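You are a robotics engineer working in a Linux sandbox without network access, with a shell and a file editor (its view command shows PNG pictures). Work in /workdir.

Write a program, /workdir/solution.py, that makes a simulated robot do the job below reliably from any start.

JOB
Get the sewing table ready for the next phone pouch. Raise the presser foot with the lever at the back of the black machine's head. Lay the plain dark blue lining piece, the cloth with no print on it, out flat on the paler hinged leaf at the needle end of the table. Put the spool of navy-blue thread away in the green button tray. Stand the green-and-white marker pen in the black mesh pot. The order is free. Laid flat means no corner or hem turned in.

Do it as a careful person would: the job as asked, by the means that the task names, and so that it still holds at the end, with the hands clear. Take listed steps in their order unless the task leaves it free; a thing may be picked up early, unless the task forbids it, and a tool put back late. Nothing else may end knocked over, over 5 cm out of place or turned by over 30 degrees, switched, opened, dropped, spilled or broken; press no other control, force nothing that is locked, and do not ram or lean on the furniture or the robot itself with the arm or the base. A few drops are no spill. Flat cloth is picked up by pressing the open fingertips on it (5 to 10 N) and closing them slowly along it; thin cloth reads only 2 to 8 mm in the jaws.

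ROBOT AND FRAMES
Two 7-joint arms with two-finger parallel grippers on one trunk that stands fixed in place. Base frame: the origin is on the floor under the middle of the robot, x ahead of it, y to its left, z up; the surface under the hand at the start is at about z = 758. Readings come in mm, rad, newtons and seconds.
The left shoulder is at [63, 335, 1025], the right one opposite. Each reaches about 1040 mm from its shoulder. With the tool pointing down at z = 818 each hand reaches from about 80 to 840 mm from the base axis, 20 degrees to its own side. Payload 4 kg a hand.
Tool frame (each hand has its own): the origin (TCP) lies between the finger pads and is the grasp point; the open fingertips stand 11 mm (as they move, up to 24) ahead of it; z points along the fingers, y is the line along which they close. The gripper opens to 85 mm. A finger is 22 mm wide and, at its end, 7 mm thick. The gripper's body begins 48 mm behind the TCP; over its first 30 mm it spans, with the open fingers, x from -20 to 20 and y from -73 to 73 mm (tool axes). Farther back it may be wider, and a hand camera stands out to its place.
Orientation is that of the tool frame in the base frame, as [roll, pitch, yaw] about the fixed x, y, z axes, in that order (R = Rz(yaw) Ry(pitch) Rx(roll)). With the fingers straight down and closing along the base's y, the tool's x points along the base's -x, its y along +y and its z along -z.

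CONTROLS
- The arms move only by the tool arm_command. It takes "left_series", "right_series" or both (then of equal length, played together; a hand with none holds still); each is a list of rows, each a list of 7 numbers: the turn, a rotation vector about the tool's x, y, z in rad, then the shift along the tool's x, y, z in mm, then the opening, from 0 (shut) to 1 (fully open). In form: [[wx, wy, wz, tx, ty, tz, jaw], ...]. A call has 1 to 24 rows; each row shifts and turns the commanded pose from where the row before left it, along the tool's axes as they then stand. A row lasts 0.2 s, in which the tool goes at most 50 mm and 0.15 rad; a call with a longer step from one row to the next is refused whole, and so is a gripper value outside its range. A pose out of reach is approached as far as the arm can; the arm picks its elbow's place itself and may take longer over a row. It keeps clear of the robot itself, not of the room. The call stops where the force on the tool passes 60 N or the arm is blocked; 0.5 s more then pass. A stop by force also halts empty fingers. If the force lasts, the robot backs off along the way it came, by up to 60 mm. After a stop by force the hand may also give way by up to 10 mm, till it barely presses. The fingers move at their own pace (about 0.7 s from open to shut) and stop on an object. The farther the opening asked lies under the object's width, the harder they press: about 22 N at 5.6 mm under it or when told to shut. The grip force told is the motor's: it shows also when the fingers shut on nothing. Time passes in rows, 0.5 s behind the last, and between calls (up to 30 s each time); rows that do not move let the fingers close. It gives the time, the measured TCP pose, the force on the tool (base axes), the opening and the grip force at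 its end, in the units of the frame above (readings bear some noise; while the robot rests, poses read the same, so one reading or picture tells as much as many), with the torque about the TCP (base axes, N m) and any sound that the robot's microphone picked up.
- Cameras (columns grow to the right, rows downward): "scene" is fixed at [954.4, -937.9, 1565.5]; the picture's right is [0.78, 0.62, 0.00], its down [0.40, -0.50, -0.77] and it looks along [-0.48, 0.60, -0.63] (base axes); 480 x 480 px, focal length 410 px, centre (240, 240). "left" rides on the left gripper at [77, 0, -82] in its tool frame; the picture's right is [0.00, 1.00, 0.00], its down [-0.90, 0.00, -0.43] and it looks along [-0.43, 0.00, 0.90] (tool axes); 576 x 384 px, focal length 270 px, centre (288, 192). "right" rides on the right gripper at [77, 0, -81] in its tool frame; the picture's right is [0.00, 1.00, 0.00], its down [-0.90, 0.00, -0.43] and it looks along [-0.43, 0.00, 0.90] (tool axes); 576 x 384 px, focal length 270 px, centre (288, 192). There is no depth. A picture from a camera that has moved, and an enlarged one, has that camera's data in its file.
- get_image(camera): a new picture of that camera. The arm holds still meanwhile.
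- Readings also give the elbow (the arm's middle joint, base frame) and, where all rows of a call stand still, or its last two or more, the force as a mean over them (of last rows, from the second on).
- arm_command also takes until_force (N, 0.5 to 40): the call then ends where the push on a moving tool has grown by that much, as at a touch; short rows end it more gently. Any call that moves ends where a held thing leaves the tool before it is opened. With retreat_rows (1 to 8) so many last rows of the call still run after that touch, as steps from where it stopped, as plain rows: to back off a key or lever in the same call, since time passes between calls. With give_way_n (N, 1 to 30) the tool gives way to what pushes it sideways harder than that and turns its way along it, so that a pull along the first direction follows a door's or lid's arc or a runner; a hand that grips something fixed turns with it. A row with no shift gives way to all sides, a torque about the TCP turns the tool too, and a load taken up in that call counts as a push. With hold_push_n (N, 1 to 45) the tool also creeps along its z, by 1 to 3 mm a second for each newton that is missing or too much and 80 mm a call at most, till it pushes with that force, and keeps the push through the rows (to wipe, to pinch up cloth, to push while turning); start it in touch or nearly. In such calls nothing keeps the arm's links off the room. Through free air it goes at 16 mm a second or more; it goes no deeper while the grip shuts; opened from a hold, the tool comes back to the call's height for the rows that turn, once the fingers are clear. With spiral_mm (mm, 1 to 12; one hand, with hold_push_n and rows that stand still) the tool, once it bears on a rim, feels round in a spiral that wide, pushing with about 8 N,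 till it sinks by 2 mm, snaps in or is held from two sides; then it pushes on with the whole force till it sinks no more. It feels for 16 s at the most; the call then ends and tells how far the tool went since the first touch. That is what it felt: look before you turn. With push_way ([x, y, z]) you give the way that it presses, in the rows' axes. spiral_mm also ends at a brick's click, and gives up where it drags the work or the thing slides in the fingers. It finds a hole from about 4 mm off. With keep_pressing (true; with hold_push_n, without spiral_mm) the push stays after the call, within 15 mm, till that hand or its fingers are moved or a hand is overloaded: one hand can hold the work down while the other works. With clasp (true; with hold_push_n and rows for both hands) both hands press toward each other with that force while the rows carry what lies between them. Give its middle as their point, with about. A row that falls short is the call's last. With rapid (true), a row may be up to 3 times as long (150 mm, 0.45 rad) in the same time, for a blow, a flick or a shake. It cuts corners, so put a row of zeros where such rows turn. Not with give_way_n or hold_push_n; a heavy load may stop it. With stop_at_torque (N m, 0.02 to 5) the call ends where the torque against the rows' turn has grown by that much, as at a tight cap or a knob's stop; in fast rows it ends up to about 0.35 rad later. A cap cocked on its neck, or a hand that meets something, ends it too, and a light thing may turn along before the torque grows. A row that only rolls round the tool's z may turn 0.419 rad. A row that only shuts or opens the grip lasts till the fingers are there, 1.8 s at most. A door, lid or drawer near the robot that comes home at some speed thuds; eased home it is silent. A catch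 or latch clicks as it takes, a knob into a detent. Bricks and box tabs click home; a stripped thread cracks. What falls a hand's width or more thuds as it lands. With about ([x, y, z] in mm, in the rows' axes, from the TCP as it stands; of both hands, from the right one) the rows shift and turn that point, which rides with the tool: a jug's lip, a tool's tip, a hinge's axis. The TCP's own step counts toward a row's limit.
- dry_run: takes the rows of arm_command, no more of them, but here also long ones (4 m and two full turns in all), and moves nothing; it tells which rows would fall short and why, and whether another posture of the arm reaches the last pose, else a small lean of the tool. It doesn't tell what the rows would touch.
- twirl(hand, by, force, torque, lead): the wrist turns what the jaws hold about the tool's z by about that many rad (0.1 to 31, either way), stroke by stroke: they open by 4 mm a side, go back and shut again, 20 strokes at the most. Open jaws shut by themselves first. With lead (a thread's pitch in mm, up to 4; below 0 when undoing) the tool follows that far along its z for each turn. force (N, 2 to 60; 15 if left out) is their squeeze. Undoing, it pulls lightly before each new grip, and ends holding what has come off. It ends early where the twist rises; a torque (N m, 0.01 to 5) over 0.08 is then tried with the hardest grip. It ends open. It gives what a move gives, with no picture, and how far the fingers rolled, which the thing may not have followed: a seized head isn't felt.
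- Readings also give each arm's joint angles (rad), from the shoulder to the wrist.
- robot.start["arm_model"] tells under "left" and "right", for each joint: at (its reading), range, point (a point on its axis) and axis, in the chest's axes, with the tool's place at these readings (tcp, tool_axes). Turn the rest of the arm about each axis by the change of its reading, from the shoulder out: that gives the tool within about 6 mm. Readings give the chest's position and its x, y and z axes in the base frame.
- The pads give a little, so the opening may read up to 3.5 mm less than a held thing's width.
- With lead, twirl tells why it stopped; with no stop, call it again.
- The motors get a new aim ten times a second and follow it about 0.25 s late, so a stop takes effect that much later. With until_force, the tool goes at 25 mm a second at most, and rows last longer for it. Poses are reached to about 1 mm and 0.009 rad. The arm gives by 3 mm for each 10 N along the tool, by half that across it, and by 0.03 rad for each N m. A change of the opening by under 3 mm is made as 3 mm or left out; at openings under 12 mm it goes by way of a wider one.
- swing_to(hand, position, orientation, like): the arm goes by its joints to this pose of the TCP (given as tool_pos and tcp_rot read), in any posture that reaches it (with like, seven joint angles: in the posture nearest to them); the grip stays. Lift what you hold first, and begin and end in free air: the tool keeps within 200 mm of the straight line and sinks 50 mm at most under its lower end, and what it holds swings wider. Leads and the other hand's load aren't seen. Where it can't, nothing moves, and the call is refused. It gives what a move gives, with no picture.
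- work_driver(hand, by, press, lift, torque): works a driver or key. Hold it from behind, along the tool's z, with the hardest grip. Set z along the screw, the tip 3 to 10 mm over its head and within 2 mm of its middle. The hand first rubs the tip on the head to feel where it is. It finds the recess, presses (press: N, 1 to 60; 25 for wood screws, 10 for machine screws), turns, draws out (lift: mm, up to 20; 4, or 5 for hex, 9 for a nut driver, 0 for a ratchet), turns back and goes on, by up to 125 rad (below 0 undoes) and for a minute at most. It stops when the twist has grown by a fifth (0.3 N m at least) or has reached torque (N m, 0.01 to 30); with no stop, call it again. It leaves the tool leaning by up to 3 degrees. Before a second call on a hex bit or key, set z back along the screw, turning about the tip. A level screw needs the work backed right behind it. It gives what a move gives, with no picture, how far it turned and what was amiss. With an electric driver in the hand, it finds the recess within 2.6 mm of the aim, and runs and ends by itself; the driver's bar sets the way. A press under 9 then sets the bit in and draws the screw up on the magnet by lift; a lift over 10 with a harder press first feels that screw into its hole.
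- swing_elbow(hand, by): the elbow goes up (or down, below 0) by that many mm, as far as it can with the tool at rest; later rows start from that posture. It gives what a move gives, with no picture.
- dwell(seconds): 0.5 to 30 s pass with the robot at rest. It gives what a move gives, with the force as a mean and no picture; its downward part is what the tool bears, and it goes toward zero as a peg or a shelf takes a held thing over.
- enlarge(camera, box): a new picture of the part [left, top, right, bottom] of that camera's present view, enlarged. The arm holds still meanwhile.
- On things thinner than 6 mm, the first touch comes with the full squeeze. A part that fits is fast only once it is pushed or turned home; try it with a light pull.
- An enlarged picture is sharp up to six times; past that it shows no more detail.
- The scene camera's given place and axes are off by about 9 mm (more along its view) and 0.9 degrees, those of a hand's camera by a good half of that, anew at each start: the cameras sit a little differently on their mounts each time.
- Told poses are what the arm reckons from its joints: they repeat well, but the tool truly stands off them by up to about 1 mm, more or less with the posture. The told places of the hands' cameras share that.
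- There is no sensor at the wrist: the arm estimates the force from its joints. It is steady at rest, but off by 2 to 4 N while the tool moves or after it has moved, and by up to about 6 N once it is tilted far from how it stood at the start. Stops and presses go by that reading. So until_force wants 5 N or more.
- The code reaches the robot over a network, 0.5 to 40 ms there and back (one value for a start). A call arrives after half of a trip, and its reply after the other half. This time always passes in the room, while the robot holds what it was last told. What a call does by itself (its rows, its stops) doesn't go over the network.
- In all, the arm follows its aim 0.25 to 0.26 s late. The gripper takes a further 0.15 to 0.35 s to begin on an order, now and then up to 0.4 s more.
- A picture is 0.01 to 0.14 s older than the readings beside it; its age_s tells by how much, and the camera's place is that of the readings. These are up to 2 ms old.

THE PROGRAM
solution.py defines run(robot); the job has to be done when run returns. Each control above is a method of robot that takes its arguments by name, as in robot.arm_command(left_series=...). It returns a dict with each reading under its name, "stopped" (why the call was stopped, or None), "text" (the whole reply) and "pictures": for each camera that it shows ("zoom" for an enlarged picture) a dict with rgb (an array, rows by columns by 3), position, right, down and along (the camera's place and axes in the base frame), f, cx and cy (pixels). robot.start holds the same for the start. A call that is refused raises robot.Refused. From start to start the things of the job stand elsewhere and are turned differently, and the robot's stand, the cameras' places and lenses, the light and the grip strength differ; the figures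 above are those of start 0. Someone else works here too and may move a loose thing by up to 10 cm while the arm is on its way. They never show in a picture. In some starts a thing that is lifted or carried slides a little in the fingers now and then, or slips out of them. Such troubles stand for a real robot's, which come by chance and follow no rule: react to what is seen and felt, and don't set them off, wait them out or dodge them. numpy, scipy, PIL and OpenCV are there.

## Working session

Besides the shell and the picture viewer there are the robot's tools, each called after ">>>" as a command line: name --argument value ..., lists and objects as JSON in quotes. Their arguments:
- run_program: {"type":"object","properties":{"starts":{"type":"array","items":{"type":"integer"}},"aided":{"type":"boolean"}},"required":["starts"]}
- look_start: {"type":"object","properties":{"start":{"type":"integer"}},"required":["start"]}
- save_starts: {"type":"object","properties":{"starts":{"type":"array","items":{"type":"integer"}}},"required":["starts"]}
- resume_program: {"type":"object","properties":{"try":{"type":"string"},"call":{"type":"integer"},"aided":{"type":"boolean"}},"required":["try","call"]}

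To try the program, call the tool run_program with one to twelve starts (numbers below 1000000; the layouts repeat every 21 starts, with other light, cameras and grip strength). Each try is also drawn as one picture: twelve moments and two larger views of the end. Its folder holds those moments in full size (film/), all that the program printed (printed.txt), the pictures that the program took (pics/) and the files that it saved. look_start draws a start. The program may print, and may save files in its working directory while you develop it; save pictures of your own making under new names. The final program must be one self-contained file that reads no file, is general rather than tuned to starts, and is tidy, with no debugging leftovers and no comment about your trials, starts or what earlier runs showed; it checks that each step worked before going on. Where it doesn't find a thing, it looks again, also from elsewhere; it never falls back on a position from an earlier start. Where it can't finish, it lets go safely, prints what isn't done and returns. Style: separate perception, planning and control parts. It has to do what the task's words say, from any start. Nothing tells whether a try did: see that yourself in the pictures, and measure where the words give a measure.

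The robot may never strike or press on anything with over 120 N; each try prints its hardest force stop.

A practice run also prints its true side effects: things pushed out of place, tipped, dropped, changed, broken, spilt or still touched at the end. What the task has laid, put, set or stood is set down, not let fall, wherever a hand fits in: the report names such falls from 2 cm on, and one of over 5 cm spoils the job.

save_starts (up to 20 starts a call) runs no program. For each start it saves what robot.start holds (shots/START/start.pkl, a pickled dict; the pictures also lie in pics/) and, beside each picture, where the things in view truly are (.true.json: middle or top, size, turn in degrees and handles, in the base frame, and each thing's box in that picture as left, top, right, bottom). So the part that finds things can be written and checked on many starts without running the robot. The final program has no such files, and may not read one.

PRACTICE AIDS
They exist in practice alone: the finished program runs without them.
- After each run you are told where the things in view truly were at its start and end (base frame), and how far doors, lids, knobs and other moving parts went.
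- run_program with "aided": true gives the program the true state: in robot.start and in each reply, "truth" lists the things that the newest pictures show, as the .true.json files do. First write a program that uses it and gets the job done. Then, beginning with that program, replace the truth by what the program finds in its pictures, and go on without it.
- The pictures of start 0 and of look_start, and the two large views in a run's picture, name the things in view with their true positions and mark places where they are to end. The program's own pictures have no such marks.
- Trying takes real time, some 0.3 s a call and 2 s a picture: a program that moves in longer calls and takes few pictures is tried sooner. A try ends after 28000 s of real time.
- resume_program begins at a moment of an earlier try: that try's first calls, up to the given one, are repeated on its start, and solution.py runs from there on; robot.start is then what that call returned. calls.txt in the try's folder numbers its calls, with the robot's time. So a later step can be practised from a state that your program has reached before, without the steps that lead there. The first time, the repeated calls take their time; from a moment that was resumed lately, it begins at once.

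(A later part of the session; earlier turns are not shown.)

View /workdir/runs/023_start101/film.png

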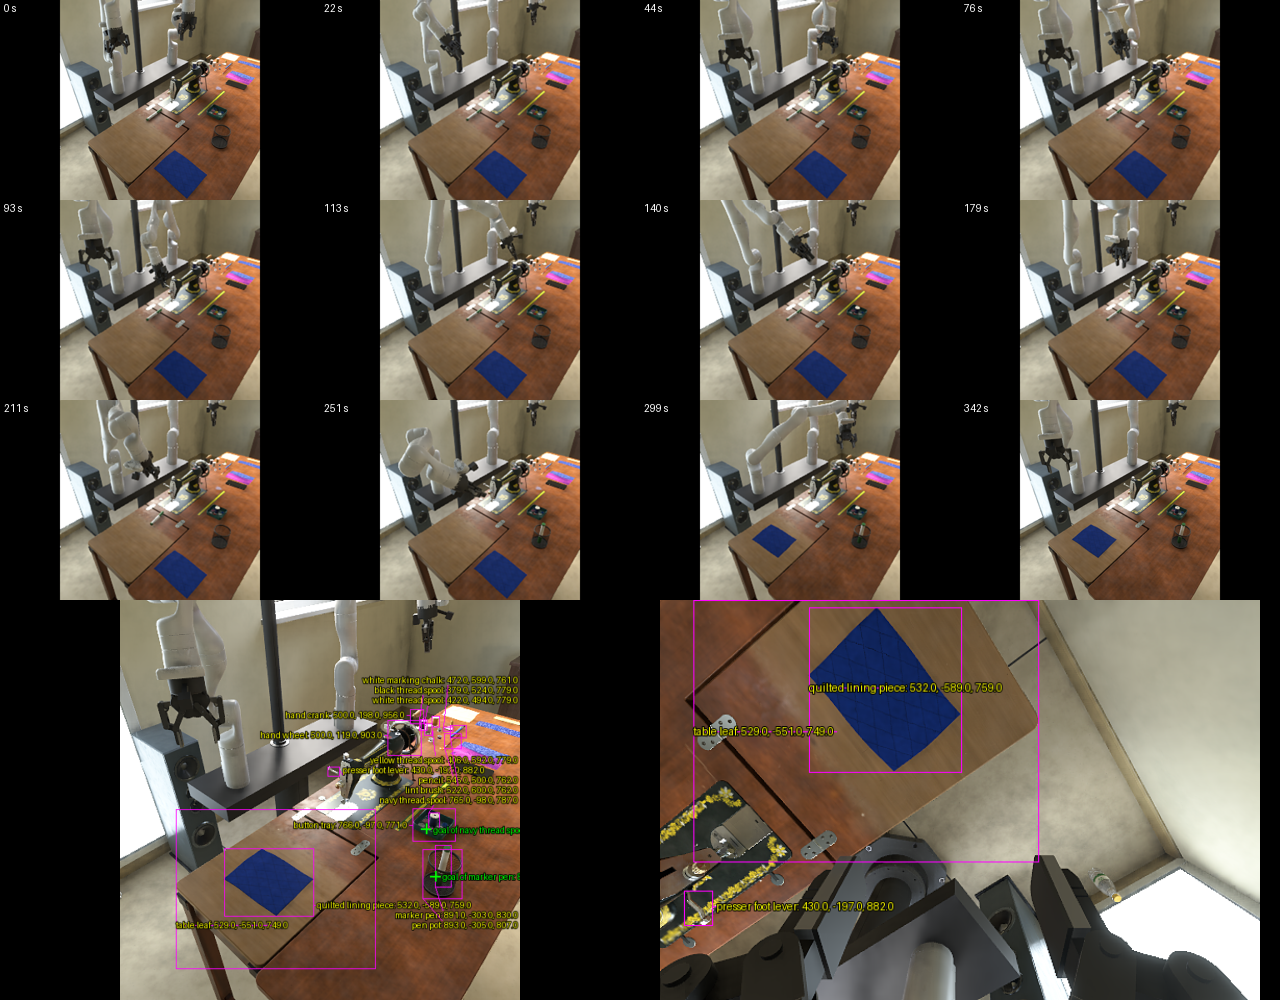

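>>> run_program --starts '[106,107,108,109,110,111]'

```text
start 106: the program ran to its end; ended at 235 s after 111 calls; force stops 0; side effects: none; picture: runs/024_start106/film.png
truly, at the start (base frame, mm): presser foot lever middle [399.0, -147.0, 839.0], turned to -0.0 degrees (shut 0.0, open 80.0); quilted lining piece middle [788.0, -529.0, 759.0], its own corners [[884.0, -609.0, 758.0], [892.0, -461.0, 758.0], [694.0, -450.0, 759.0], [687.0, -599.0, 759.0]], 100% lying open; table leaf top top [480.0, -550.0, 758.0], turned 90.0 degrees; navy thread spool middle [450.0, 68.0, 968.0], turned 90.0 degrees; button tray middle [843.0, -107.0, 771.0], turned 115.0 degrees; marker pen middle [430.0, -320.0, 767.0], turned 90.0 degrees; pen pot middle [848.0, -331.0, 807.0], turned 31.0 degrees; foot pressure screw middle [432.0, -146.0, 956.0], turned to 0.0 degrees (shut -180.0, open 180.0); thread take-up lever middle [450.0, -163.0, 920.0], slid to -0.0 (shut -35.0, open 12.0); winder spindle middle [462.0, 108.0, 950.0], turned to 0.0 degrees (shut 0.0, open 360.0); bobbin winder lever middle [419.0, 112.0, 954.0], turned to 0.0 degrees (shut 0.0, open 50.0); needle bar middle [446.0, -149.0, 865.0], slid to 7.7 (shut -3.0, open 29.0); thread tension dial middle [431.0, -172.0, 861.0], turned to 0.0 degrees (shut -120.0, open 120.0); hand wheel middle [450.0, 169.0, 903.0], turned to -0.0 degrees (shut 0.0, open 360.0); presser foot middle [434.0, -150.0, 816.0], slid to -0.0 (shut 0.0, open 10.0); hand crank middle [450.0, 248.0, 956.0], turned to -0.0 degrees (shut 0.0, open 360.0)
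truly, at the end (base frame, mm): presser foot lever middle [380.0, -147.0, 882.0], turned to 80.0 degrees (shut 0.0, open 80.0); quilted lining piece middle [477.0, -549.0, 759.0], its own corners [[575.0, -628.0, 758.0], [580.0, -479.0, 758.0], [382.0, -472.0, 759.0], [377.0, -621.0, 759.0]], 100% lying open; table leaf top top [480.0, -550.0, 758.0], turned 90.0 degrees; navy thread spool middle [842.0, -108.0, 787.0], turned 60.0 degrees; button tray middle [843.0, -107.0, 771.0], turned 115.0 degrees; marker pen middle [846.0, -331.0, 830.0], turned 4.0 degrees; pen pot middle [848.0, -331.0, 807.0], turned 31.0 degrees; hand crank middle [450.0, 248.0, 956.0], turned to -0.0 degrees (shut 0.0, open 360.0); pink thread spool middle [345.0, 480.0, 779.0], turned 90.0 degrees; hand wheel middle [450.0, 169.0, 903.0], turned to -0.0 degrees (shut 0.0, open 360.0); white thread spool middle [372.0, 544.0, 779.0], turned 90.0 degrees; bobbin winder lever middle [419.0, 112.0, 954.0], turned to 0.0 degrees (shut 0.0, open 50.0); black thread spool middle [329.0, 574.0, 779.0], turned 90.0 degrees; pencil middle [495.0, 550.0, 762.0], turned 93.0 degrees; yellow thread spool middle [356.0, 642.0, 779.0], turned 90.0 degrees; table leaf middle [479.0, -501.0, 749.0], turned to -0.0 degrees (shut 0.0, open 119.0)
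truly, parts that move: presser foot lever turns from 0 (shut) to 80 (open) degrees: -0 at the start, -0 to 80 on the way, 80 at the end; foot pressure screw turns from -180 (shut) to 180 (open) degrees: 0 at the start, 0 to 0 on the way, 0 at the end; thread take-up lever slides from -35 (shut) to 12 (open) mm: -0 at the start, -0 to -0 on the way, -0 at the end; winder spindle turns from 0 (shut) to 360 (open) degrees: 0 at the start, 0 to 0 on the way, 0 at the end; bobbin winder lever turns from 0 (shut) to 50 (open) degrees: 0 at the start, 0 to 0 on the way, 0 at the end; needle bar slides from -3 (shut) to 29 (open) mm: 7.7 at the start, 7.7 to 7.7 on the way, 7.7 at the end; thread tension dial turns from -120 (shut) to 120 (open) degrees: 0 at the start, 0 to 0 on the way, 0 at the end; hand wheel turns from 0 (shut) to 360 (open) degrees: -0 at the start, -0 to -0 on the way, -0 at the end
The table is ready.

start 107: the program ran to its end; ended at 237 s after 113 calls; force stops 0; side effects: none; picture: runs/024_start107/film.png
truly, at the start (base frame, mm): presser foot lever middle [399.0, -147.0, 839.0], turned to -0.0 degrees (shut 0.0, open 80.0); quilted lining piece middle [788.0, -528.0, 759.0], its own corners [[884.0, -609.0, 758.0], [892.0, -461.0, 758.0], [694.0, -450.0, 759.0], [687.0, -598.0, 759.0]], 100% lying open; table leaf top top [480.0, -550.0, 758.0], turned 90.0 degrees; navy thread spool middle [450.0, 68.0, 968.0], turned 90.0 degrees; button tray middle [859.0, 61.0, 771.0], turned -129.0 degrees; marker pen middle [430.0, -320.0, 767.0], turned 90.0 degrees; pen pot middle [769.0, -292.0, 807.0], turned -106.0 degrees; foot pressure screw middle [433.0, -146.0, 956.0], turned to 0.0 degrees (shut -180.0,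 open 180.0); winder spindle middle [462.0, 108.0, 950.0], turned to 0.0 degrees (shut 0.0, open 360.0); bobbin winder lever middle [419.0, 112.0, 954.0], turned to 0.0 degrees (shut 0.0, open 50.0); thread take-up lever middle [450.0, -163.0, 920.0], slid to -0.0 (shut -35.0, open 12.0); needle bar middle [446.0, -149.0, 865.0], slid to 7.7 (shut -3.0, open 29.0); hand wheel middle [450.0, 169.0, 903.0], turned to -0.0 degrees (shut 0.0, open 360.0); thread tension dial middle [431.0, -172.0, 861.0], turned to 0.0 degrees (shut -120.0, open 120.0); hand crank middle [450.0, 248.0, 956.0], turned to -0.0 degrees (shut 0.0, open 360.0); presser foot middle [434.0, -150.0, 816.0], slid to -0.0 (shut 0.0, open 10.0)
truly, at the end (base frame, mm): presser foot lever middle [380.0, -147.0, 882.0], turned to 80.0 degrees (shut 0.0, open 80.0); quilted lining piece middle [479.0, -552.0, 759.0], its own corners [[575.0, -634.0, 758.0], [583.0, -485.0, 758.0], [386.0, -474.0, 759.0], [377.0, -622.0, 759.0]], 100% lying open; table leaf top top [480.0, -550.0, 758.0], turned 90.0 degrees; navy thread spool middle [859.0, 63.0, 787.0], turned 105.0 degrees; button tray middle [859.0, 61.0, 771.0], turned -129.0 degrees; marker pen middle [770.0, -293.0, 830.0], turned 8.0 degrees; pen pot middle [769.0, -292.0, 807.0], turned -106.0 degrees; hand crank middle [450.0, 248.0, 956.0], turned to -0.0 degrees (shut 0.0, open 360.0); hand wheel middle [450.0, 169.0, 903.0], turned to -0.0 degrees (shut 0.0, open 360.0); bobbin winder lever middle [419.0, 112.0, 954.0], turned to 0.0 degrees (shut 0.0, open 50.0); winder spindle middle [462.0, 108.0, 950.0], turned to 0.0 degrees (shut 0.0, open 360.0); table leaf middle [479.0, -501.0, 749.0], turned to -0.0 degrees (shut 0.0, open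 119.0)
truly, parts that move: presser foot lever turns from 0 (shut) to 80 (open) degrees: -0 at the start, -0 to 80 on the way, 80 at the end; foot pressure screw turns from -180 (shut) to 180 (open) degrees: 0 at the start, 0 to 0 on the way, 0 at the end; winder spindle turns from 0 (shut) to 360 (open) degrees: 0 at the start, 0 to 0 on the way, 0 at the end; bobbin winder lever turns from 0 (shut) to 50 (open) degrees: 0 at the start, 0 to 0 on the way, 0 at the end; thread take-up lever slides from -35 (shut) to 12 (open) mm: -0 at the start, -0 to -0 on the way, -0 at the end; needle bar slides from -3 (shut) to 29 (open) mm: 7.7 at the start, 7.7 to 7.7 on the way, 7.7 at the end; hand wheel turns from 0 (shut) to 360 (open) degrees: -0 at the start, -0 to -0 on the way, -0 at the end; thread tension dial turns from -120 (shut) to 120 (open) degrees: 0 at the start, 0 to 0 on the way, 0 at the end
The table is ready.

start 108: the program ran to its end; ended at 244 s after 112 calls; force stops 0; side effects: none; picture: runs/024_start108/film.png
truly, at the start (base frame, mm): presser foot lever middle [449.0, -197.0, 839.0], turned to -0.0 degrees (shut 0.0, open 80.0); quilted lining piece middle [838.0, -579.0, 759.0], its own corners [[934.0, -659.0, 758.0], [942.0, -511.0, 758.0], [744.0, -500.0, 759.0], [737.0, -649.0, 759.0]], 100% lying open; table leaf top top [530.0, -600.0, 758.0], turned 90.0 degrees; navy thread spool middle [500.0, 18.0, 968.0], turned 90.0 degrees; button tray middle [826.0, 82.0, 771.0], turned 163.0 degrees; marker pen middle [480.0, -370.0, 767.0], turned 90.0 degrees; pen pot middle [880.0, -411.0, 807.0], turned -90.0 degrees; bobbin winder lever middle [469.0, 62.0, 954.0], turned to 0.0 degrees (shut 0.0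, open 50.0); foot pressure screw middle [482.0, -196.0, 956.0], turned to 0.0 degrees (shut -180.0, open 180.0); winder spindle middle [512.0, 58.0, 950.0], turned to 0.0 degrees (shut 0.0, open 360.0); thread take-up lever middle [500.0, -213.0, 920.0], slid to -0.0 (shut -35.0, open 12.0); hand wheel middle [500.0, 119.0, 903.0], turned to -0.0 degrees (shut 0.0, open 360.0); needle bar middle [496.0, -199.0, 865.0], slid to 7.7 (shut -3.0, open 29.0); hand crank middle [500.0, 198.0, 956.0], turned to -0.0 degrees (shut 0.0, open 360.0); thread tension dial middle [481.0, -222.0, 861.0], turned to 0.0 degrees (shut -120.0, open 120.0); presser foot middle [484.0, -200.0, 816.0], slid to -0.0 (shut 0.0, open 10.0)
truly, at the end (base frame, mm): presser foot lever middle [430.0, -197.0, 882.0], turned to 80.0 degrees (shut 0.0, open 80.0); quilted lining piece middle [529.0, -600.0, 759.0], its own corners [[624.0, -681.0, 758.0], [632.0, -533.0, 758.0], [435.0, -521.0, 759.0], [427.0, -670.0, 759.0]], 100% lying open; table leaf top top [530.0, -600.0, 758.0], turned 90.0 degrees; navy thread spool middle [827.0, 84.0, 787.0], turned 107.0 degrees; button tray middle [826.0, 82.0, 771.0], turned 163.0 degrees; marker pen middle [881.0, -411.0, 830.0], turned 15.0 degrees; pen pot middle [880.0, -411.0, 807.0], turned -90.0 degrees; hand crank middle [500.0, 198.0, 956.0], turned to -0.0 degrees (shut 0.0, open 360.0); pink thread spool middle [395.0, 430.0, 779.0], turned 90.0 degrees; white thread spool middle [422.0, 494.0, 779.0], turned 90.0 degrees; black thread spool middle [379.0, 524.0, 779.0], turned 90.0 degrees; yellow thread spool middle [406.0, 592.0, 779.0], turned 90.0 degrees; pencil middle [545.0, 500.0, 762.0], turned 93.0 degrees; white marking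 chalk middle [472.0, 599.0, 761.0], turned 115.0 degrees; hand wheel middle [500.0, 119.0, 903.0], turned to -0.0 degrees (shut 0.0, open 360.0); table leaf middle [529.0, -551.0, 749.0], turned to -0.0 degrees (shut 0.0, open 119.0)
truly, parts that move: presser foot lever turns from 0 (shut) to 80 (open) degrees: -0 at the start, -0 to 80 on the way, 80 at the end; bobbin winder lever turns from 0 (shut) to 50 (open) degrees: 0 at the start, 0 to 0 on the way, 0 at the end; foot pressure screw turns from -180 (shut) to 180 (open) degrees: 0 at the start, 0 to 0 on the way, 0 at the end; winder spindle turns from 0 (shut) to 360 (open) degrees: 0 at the start, 0 to 0 on the way, 0 at the end; thread take-up lever slides from -35 (shut) to 12 (open) mm: -0 at the start, -0 to -0 on the way, -0 at the end; hand wheel turns from 0 (shut) to 360 (open) degrees: -0 at the start, -0 to -0 on the way, -0 at the end; needle bar slides from -3 (shut) to 29 (open) mm: 7.7 at the start, 7.7 to 7.7 on the way, 7.7 at the end; hand crank turns from 0 (shut) to 360 (open) degrees: -0 at the start, -0 to -0 on the way, -0 at the end
The table is ready.

start 109: the program ran to its end; ended at 345 s after 153 calls; force stops 0; side effects: none; picture: runs/024_start109/film.png
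truly, at the start (base frame, mm): presser foot lever middle [449.0, -97.0, 839.0], turned to -0.0 degrees (shut 0.0, open 80.0); quilted lining piece middle [838.0, -479.0, 759.0], its own corners [[934.0, -559.0, 758.0], [942.0, -411.0, 758.0], [744.0, -400.0, 759.0], [737.0, -549.0, 759.0]], 100% lying open; table leaf top top [530.0, -500.0, 758.0], turned 90.0 degrees; navy thread spool middle [500.0, 118.0, 968.0], turned 90.0 degrees; button tray middle [927.0, 64.0, 771.0], turned -27.0 degrees; marker pen middle [480.0, -270.0, 767.0], turned 90.0 degrees; pen pot middle [821.0, -130.0, 807.0], turned 70.0 degrees; bobbin winder lever middle [469.0, 162.0, 954.0], turned to 0.0 degrees (shut 0.0, open 50.0); foot pressure screw middle [482.0, -96.0, 956.0], turned to 0.0 degrees (shut -180.0, open 180.0); winder spindle middle [512.0, 158.0, 950.0], turned to 0.0 degrees (shut 0.0, open 360.0); thread take-up lever middle [500.0, -113.0, 920.0], slid to -0.0 (shut -35.0, open 12.0); hand wheel middle [500.0, 219.0, 903.0], turned to -0.0 degrees (shut 0.0, open 360.0); needle bar middle [496.0, -99.0, 865.0], slid to 7.7 (shut -3.0, open 29.0); thread tension dial middle [481.0, -122.0, 861.0], turned to 0.0 degrees (shut -120.0, open 120.0); hand crank middle [500.0, 298.0, 956.0], turned to -0.0 degrees (shut 0.0, open 360.0); presser foot middle [484.0, -100.0, 816.0], slid to -0.0 (shut 0.0, open 10.0)
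truly, at the end (base frame, mm): presser foot lever middle [430.0, -97.0, 882.0], turned to 80.0 degrees (shut 0.0, open 80.0); quilted lining piece middle [526.0, -500.0, 759.0], its own corners [[622.0, -581.0, 758.0], [630.0, -433.0, 758.0], [433.0, -421.0, 759.0], [424.0, -570.0, 759.0]], 100% lying open; table leaf top top [530.0, -500.0, 758.0], turned 90.0 degrees; navy thread spool middle [941.0, 56.0, 787.0], turned 95.0 degrees; button tray middle [927.0, 64.0, 771.0], turned -27.0 degrees; marker pen middle [820.0, -129.0, 830.0], turned 11.0 degrees; pen pot middle [821.0, -130.0, 807.0], turned 70.0 degrees; hand crank middle [500.0, 298.0, 956.0], turned to -0.0 degrees (shut 0.0, open 360.0); hand wheel middle [500.0, 219.0, 903.0], turned to -0.0 degrees (shut 0.0, open 360.0); bobbin winder lever middle [469.0, 162.0, 954.0], turned to 0.0 degrees (shut 0.0, open 50.0); pink thread spool middle [395.0, 530.0, 779.0], turned 90.0 degrees; white thread spool middle [422.0, 594.0, 779.0], turned 90.0 degrees; black thread spool middle [379.0, 624.0, 779.0], turned 90.0 degrees; yellow thread spool middle [406.0, 692.0, 779.0], turned 90.0 degrees; pencil middle [545.0, 600.0, 762.0], turned 93.0 degrees
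truly, parts that move: presser foot lever turns from 0 (shut) to 80 (open) degrees: -0 at the start, -0 to 80 on the way, 80 at the end; bobbin winder lever turns from 0 (shut) to 50 (open) degrees: 0 at the start, 0 to 0 on the way, 0 at the end; foot pressure screw turns from -180 (shut) to 180 (open) degrees: 0 at the start, 0 to 0 on the way, 0 at the end; winder spindle turns from 0 (shut) to 360 (open) degrees: 0 at the start, 0 to 0 on the way, 0 at the end; thread take-up lever slides from -35 (shut) to 12 (open) mm: -0 at the start, -0 to -0 on the way, -0 at the end; hand wheel turns from 0 (shut) to 360 (open) degrees: -0 at the start, -0 to -0 on the way, -0 at the end; needle bar slides from -3 (shut) to 29 (open) mm: 7.7 at the start, 7.7 to 7.7 on the way, 7.7 at the end; thread tension dial turns from -120 (shut) to 120 (open) degrees: 0 at the start, 0 to 0 on the way, 0 at the end
Setback: the pen slipped out of the fingers.
The table is ready.

start 110: the program ran to its end; ended at 254 s after 115 calls; force stops 0; side effects: none; picture: runs/024_start110/film.png
truly, at the start (base frame, mm): presser foot lever middle [449.0, -97.0, 839.0], turned to -0.0 degrees (shut 0.0, open 80.0); quilted lining piece middle [838.0, -479.0, 759.0], its own corners [[934.0, -559.0, 758.0], [942.0, -411.0, 758.0], [744.0, -400.0, 759.0], [737.0, -549.0, 759.0]], 100% lying open; table leaf top top [530.0, -500.0, 758.0], turned 90.0 degrees; navy thread spool middle [500.0, 118.0, 968.0], turned 90.0 degrees; button tray middle [852.0, -81.0, 771.0], turned -155.0 degrees; marker pen middle [480.0, -270.0, 767.0], turned 90.0 degrees; pen pot middle [796.0, -224.0, 807.0], turned 148.0 degrees; foot pressure screw middle [482.0, -96.0,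 956.0], turned to 0.0 degrees (shut -180.0, open 180.0); bobbin winder lever middle [469.0, 162.0, 954.0], turned to 0.0 degrees (shut 0.0, open 50.0); winder spindle middle [512.0, 158.0, 950.0], turned to 0.0 degrees (shut 0.0, open 360.0); thread take-up lever middle [500.0, -113.0, 920.0], slid to -0.0 (shut -35.0, open 12.0); needle bar middle [496.0, -99.0, 865.0], slid to 7.7 (shut -3.0, open 29.0); hand wheel middle [500.0, 219.0, 903.0], turned to -0.0 degrees (shut 0.0, open 360.0); thread tension dial middle [481.0, -122.0, 861.0], turned to 0.0 degrees (shut -120.0, open 120.0); hand crank middle [500.0, 298.0, 956.0], turned to -0.0 degrees (shut 0.0, open 360.0); stitch length lever middle [552.0, 156.0, 829.0], turned to 22.0 degrees (shut 30.0, open -28.0)
truly, at the end (base frame, mm): presser foot lever middle [430.0, -97.0, 882.0], turned to 80.0 degrees (shut 0.0, open 80.0); quilted lining piece middle [531.0, -504.0, 759.0], its own corners [[624.0, -587.0, 758.0], [637.0, -439.0, 758.0], [440.0, -422.0, 759.0], [427.0, -570.0, 759.0]], 100% lying open; table leaf top top [530.0, -500.0, 758.0], turned 90.0 degrees; navy thread spool middle [852.0, -81.0, 787.0], turned 62.0 degrees; button tray middle [852.0, -81.0, 771.0], turned -155.0 degrees; marker pen middle [793.0, -224.0, 830.0], turned -55.0 degrees; pen pot middle [796.0, -224.0, 807.0], turned 148.0 degrees; hand crank middle [500.0, 298.0, 956.0], turned to -0.0 degrees (shut 0.0, open 360.0); hand wheel middle [500.0, 219.0, 903.0], turned to -0.0 degrees (shut 0.0, open 360.0); bobbin winder lever middle [469.0, 162.0, 954.0], turned to 0.0 degrees (shut 0.0, open 50.0); winder spindle middle [512.0, 158.0, 950.0], turned to 0.0 degrees (shut 0.0, open 360.0); cloth snippet middle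 [381.0, 350.0, 760.0], its own corners [[386.0, 341.0, 758.0], [383.0, 363.0, 758.0], [375.0, 363.0, 760.0], [376.0, 338.0, 762.0]], 100% lying open
truly, parts that move: presser foot lever turns from 0 (shut) to 80 (open) degrees: -0 at the start, -0 to 80 on the way, 80 at the end; foot pressure screw turns from -180 (shut) to 180 (open) degrees: 0 at the start, 0 to 0 on the way, 0 at the end; bobbin winder lever turns from 0 (shut) to 50 (open) degrees: 0 at the start, 0 to 0 on the way, 0 at the end; winder spindle turns from 0 (shut) to 360 (open) degrees: 0 at the start, 0 to 0 on the way, 0 at the end; thread take-up lever slides from -35 (shut) to 12 (open) mm: -0 at the start, -0 to -0 on the way, -0 at the end; needle bar slides from -3 (shut) to 29 (open) mm: 7.7 at the start, 7.7 to 7.7 on the way, 7.7 at the end; hand wheel turns from 0 (shut) to 360 (open) degrees: -0 at the start, -0 to -0 on the way, -0 at the end; thread tension dial turns from -120 (shut) to 120 (open) degrees: 0 at the start, 0 to 0 on the way, 0 at the end
The table is ready.

start 111: the program ran to its end; ended at 245 s after 111 calls; force stops 0; side effects: none; picture: runs/024_start111/film.png
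truly, at the start (base frame, mm): presser foot lever middle [449.0, -197.0, 839.0], turned to -0.0 degrees (shut 0.0, open 80.0); quilted lining piece middle [838.0, -578.0, 759.0], its own corners [[934.0, -659.0, 758.0], [942.0, -511.0, 758.0], [744.0, -500.0, 759.0], [737.0, -648.0, 759.0]], 100% lying open; table leaf top top [530.0, -600.0, 758.0], turned 90.0 degrees; navy thread spool middle [500.0, 18.0, 968.0], turned 90.0 degrees; button tray middle [803.0, -131.0, 771.0], turned -178.0 degrees; marker pen middle [480.0, -370.0, 767.0], turned 90.0 degrees; pen pot middle [924.0, -193.0, 807.0], turned -133.0 degrees; bobbin winder lever middle [469.0, 62.0, 954.0], turned to 0.0 degrees (shut 0.0, open 50.0); winder spindle middle [512.0, 58.0, 950.0], turned to 0.0 degrees (shut 0.0, open 360.0); foot pressure screw middle [483.0, -196.0, 956.0], turned to 0.0 degrees (shut -180.0, open 180.0); hand wheel middle [500.0, 119.0, 903.0], turned to -0.0 degrees (shut 0.0, open 360.0); hand crank middle [500.0, 198.0, 956.0], turned to -0.0 degrees (shut 0.0, open 360.0); needle bar middle [496.0, -199.0, 865.0], slid to 7.7 (shut -3.0, open 29.0); thread tension dial middle [481.0, -222.0, 861.0], turned to 0.0 degrees (shut -120.0, open 120.0); presser foot middle [484.0, -200.0, 816.0], slid to -0.0 (shut 0.0, open 10.0); slide plate middle [500.0, -244.0, 759.0], slid to 0.0 (shut 0.0, open 52.0)
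truly, at the end (base frame, mm): presser foot lever middle [430.0, -197.0, 882.0], turned to 80.0 degrees (shut 0.0, open 80.0); quilted lining piece middle [528.0, -601.0, 759.0], its own corners [[623.0, -682.0, 758.0], [632.0, -534.0, 758.0], [434.0, -522.0, 759.0], [426.0, -671.0, 759.0]], 100% lying open; table leaf top top [530.0, -600.0, 758.0], turned 90.0 degrees; navy thread spool middle [803.0, -131.0, 787.0], turned 67.0 degrees; button tray middle [803.0, -131.0, 771.0], turned -178.0 degrees; marker pen middle [922.0, -193.0, 830.0], turned 13.0 degrees; pen pot middle [924.0, -193.0, 807.0], turned -133.0 degrees; hand crank middle [500.0, 198.0, 956.0], turned to -0.0 degrees (shut 0.0, open 360.0); white thread spool middle [422.0, 494.0, 779.0], turned 90.0 degrees; yellow thread spool middle [406.0, 592.0, 779.0], turned 90.0 degrees; pencil middle [545.0, 500.0, 762.0], turned 93.0 degrees; stray button middle [545.0, 400.0, 760.0], turned 100.0 degrees; white marking chalk middle [472.0, 599.0, 761.0], turned 115.0 degrees; hand wheel middle [500.0, 119.0, 903.0], turned to -0.0 degrees (shut 0.0, open 360.0); table leaf middle [529.0, -551.0, 749.0], turned to -0.0 degrees (shut 0.0, open 119.0); lint brush middle [522.0, 600.0, 762.0], turned 92.0 degrees
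truly, parts that move: presser foot lever turns from 0 (shut) to 80 (open) degrees: -0 at the start, -0 to 80 on the way, 80 at the end; bobbin winder lever turns from 0 (shut) to 50 (open) degrees: 0 at the start, 0 to 0 on the way, 0 at the end; winder spindle turns from 0 (shut) to 360 (open) degrees: 0 at the start, 0 to 0 on the way, 0 at the end; foot pressure screw turns from -180 (shut) to 180 (open) degrees: 0 at the start, 0 to 0 on the way, 0 at the end; hand wheel turns from 0 (shut) to 360 (open) degrees: -0 at the start, -0 to -0 on the way, -0 at the end; hand crank turns from 0 (shut) to 360 (open) degrees: -0 at the start, -0 to -0 on the way, -0 at the end; needle bar slides from -3 (shut) to 29 (open) mm: 7.7 at the start, 7.7 to 7.7 on the way, 7.7 at the end; thread tension dial turns from -120 (shut) to 120 (open) degrees: 0 at the start, 0 to 0 on the way, 0 at the end
The table is ready.
```

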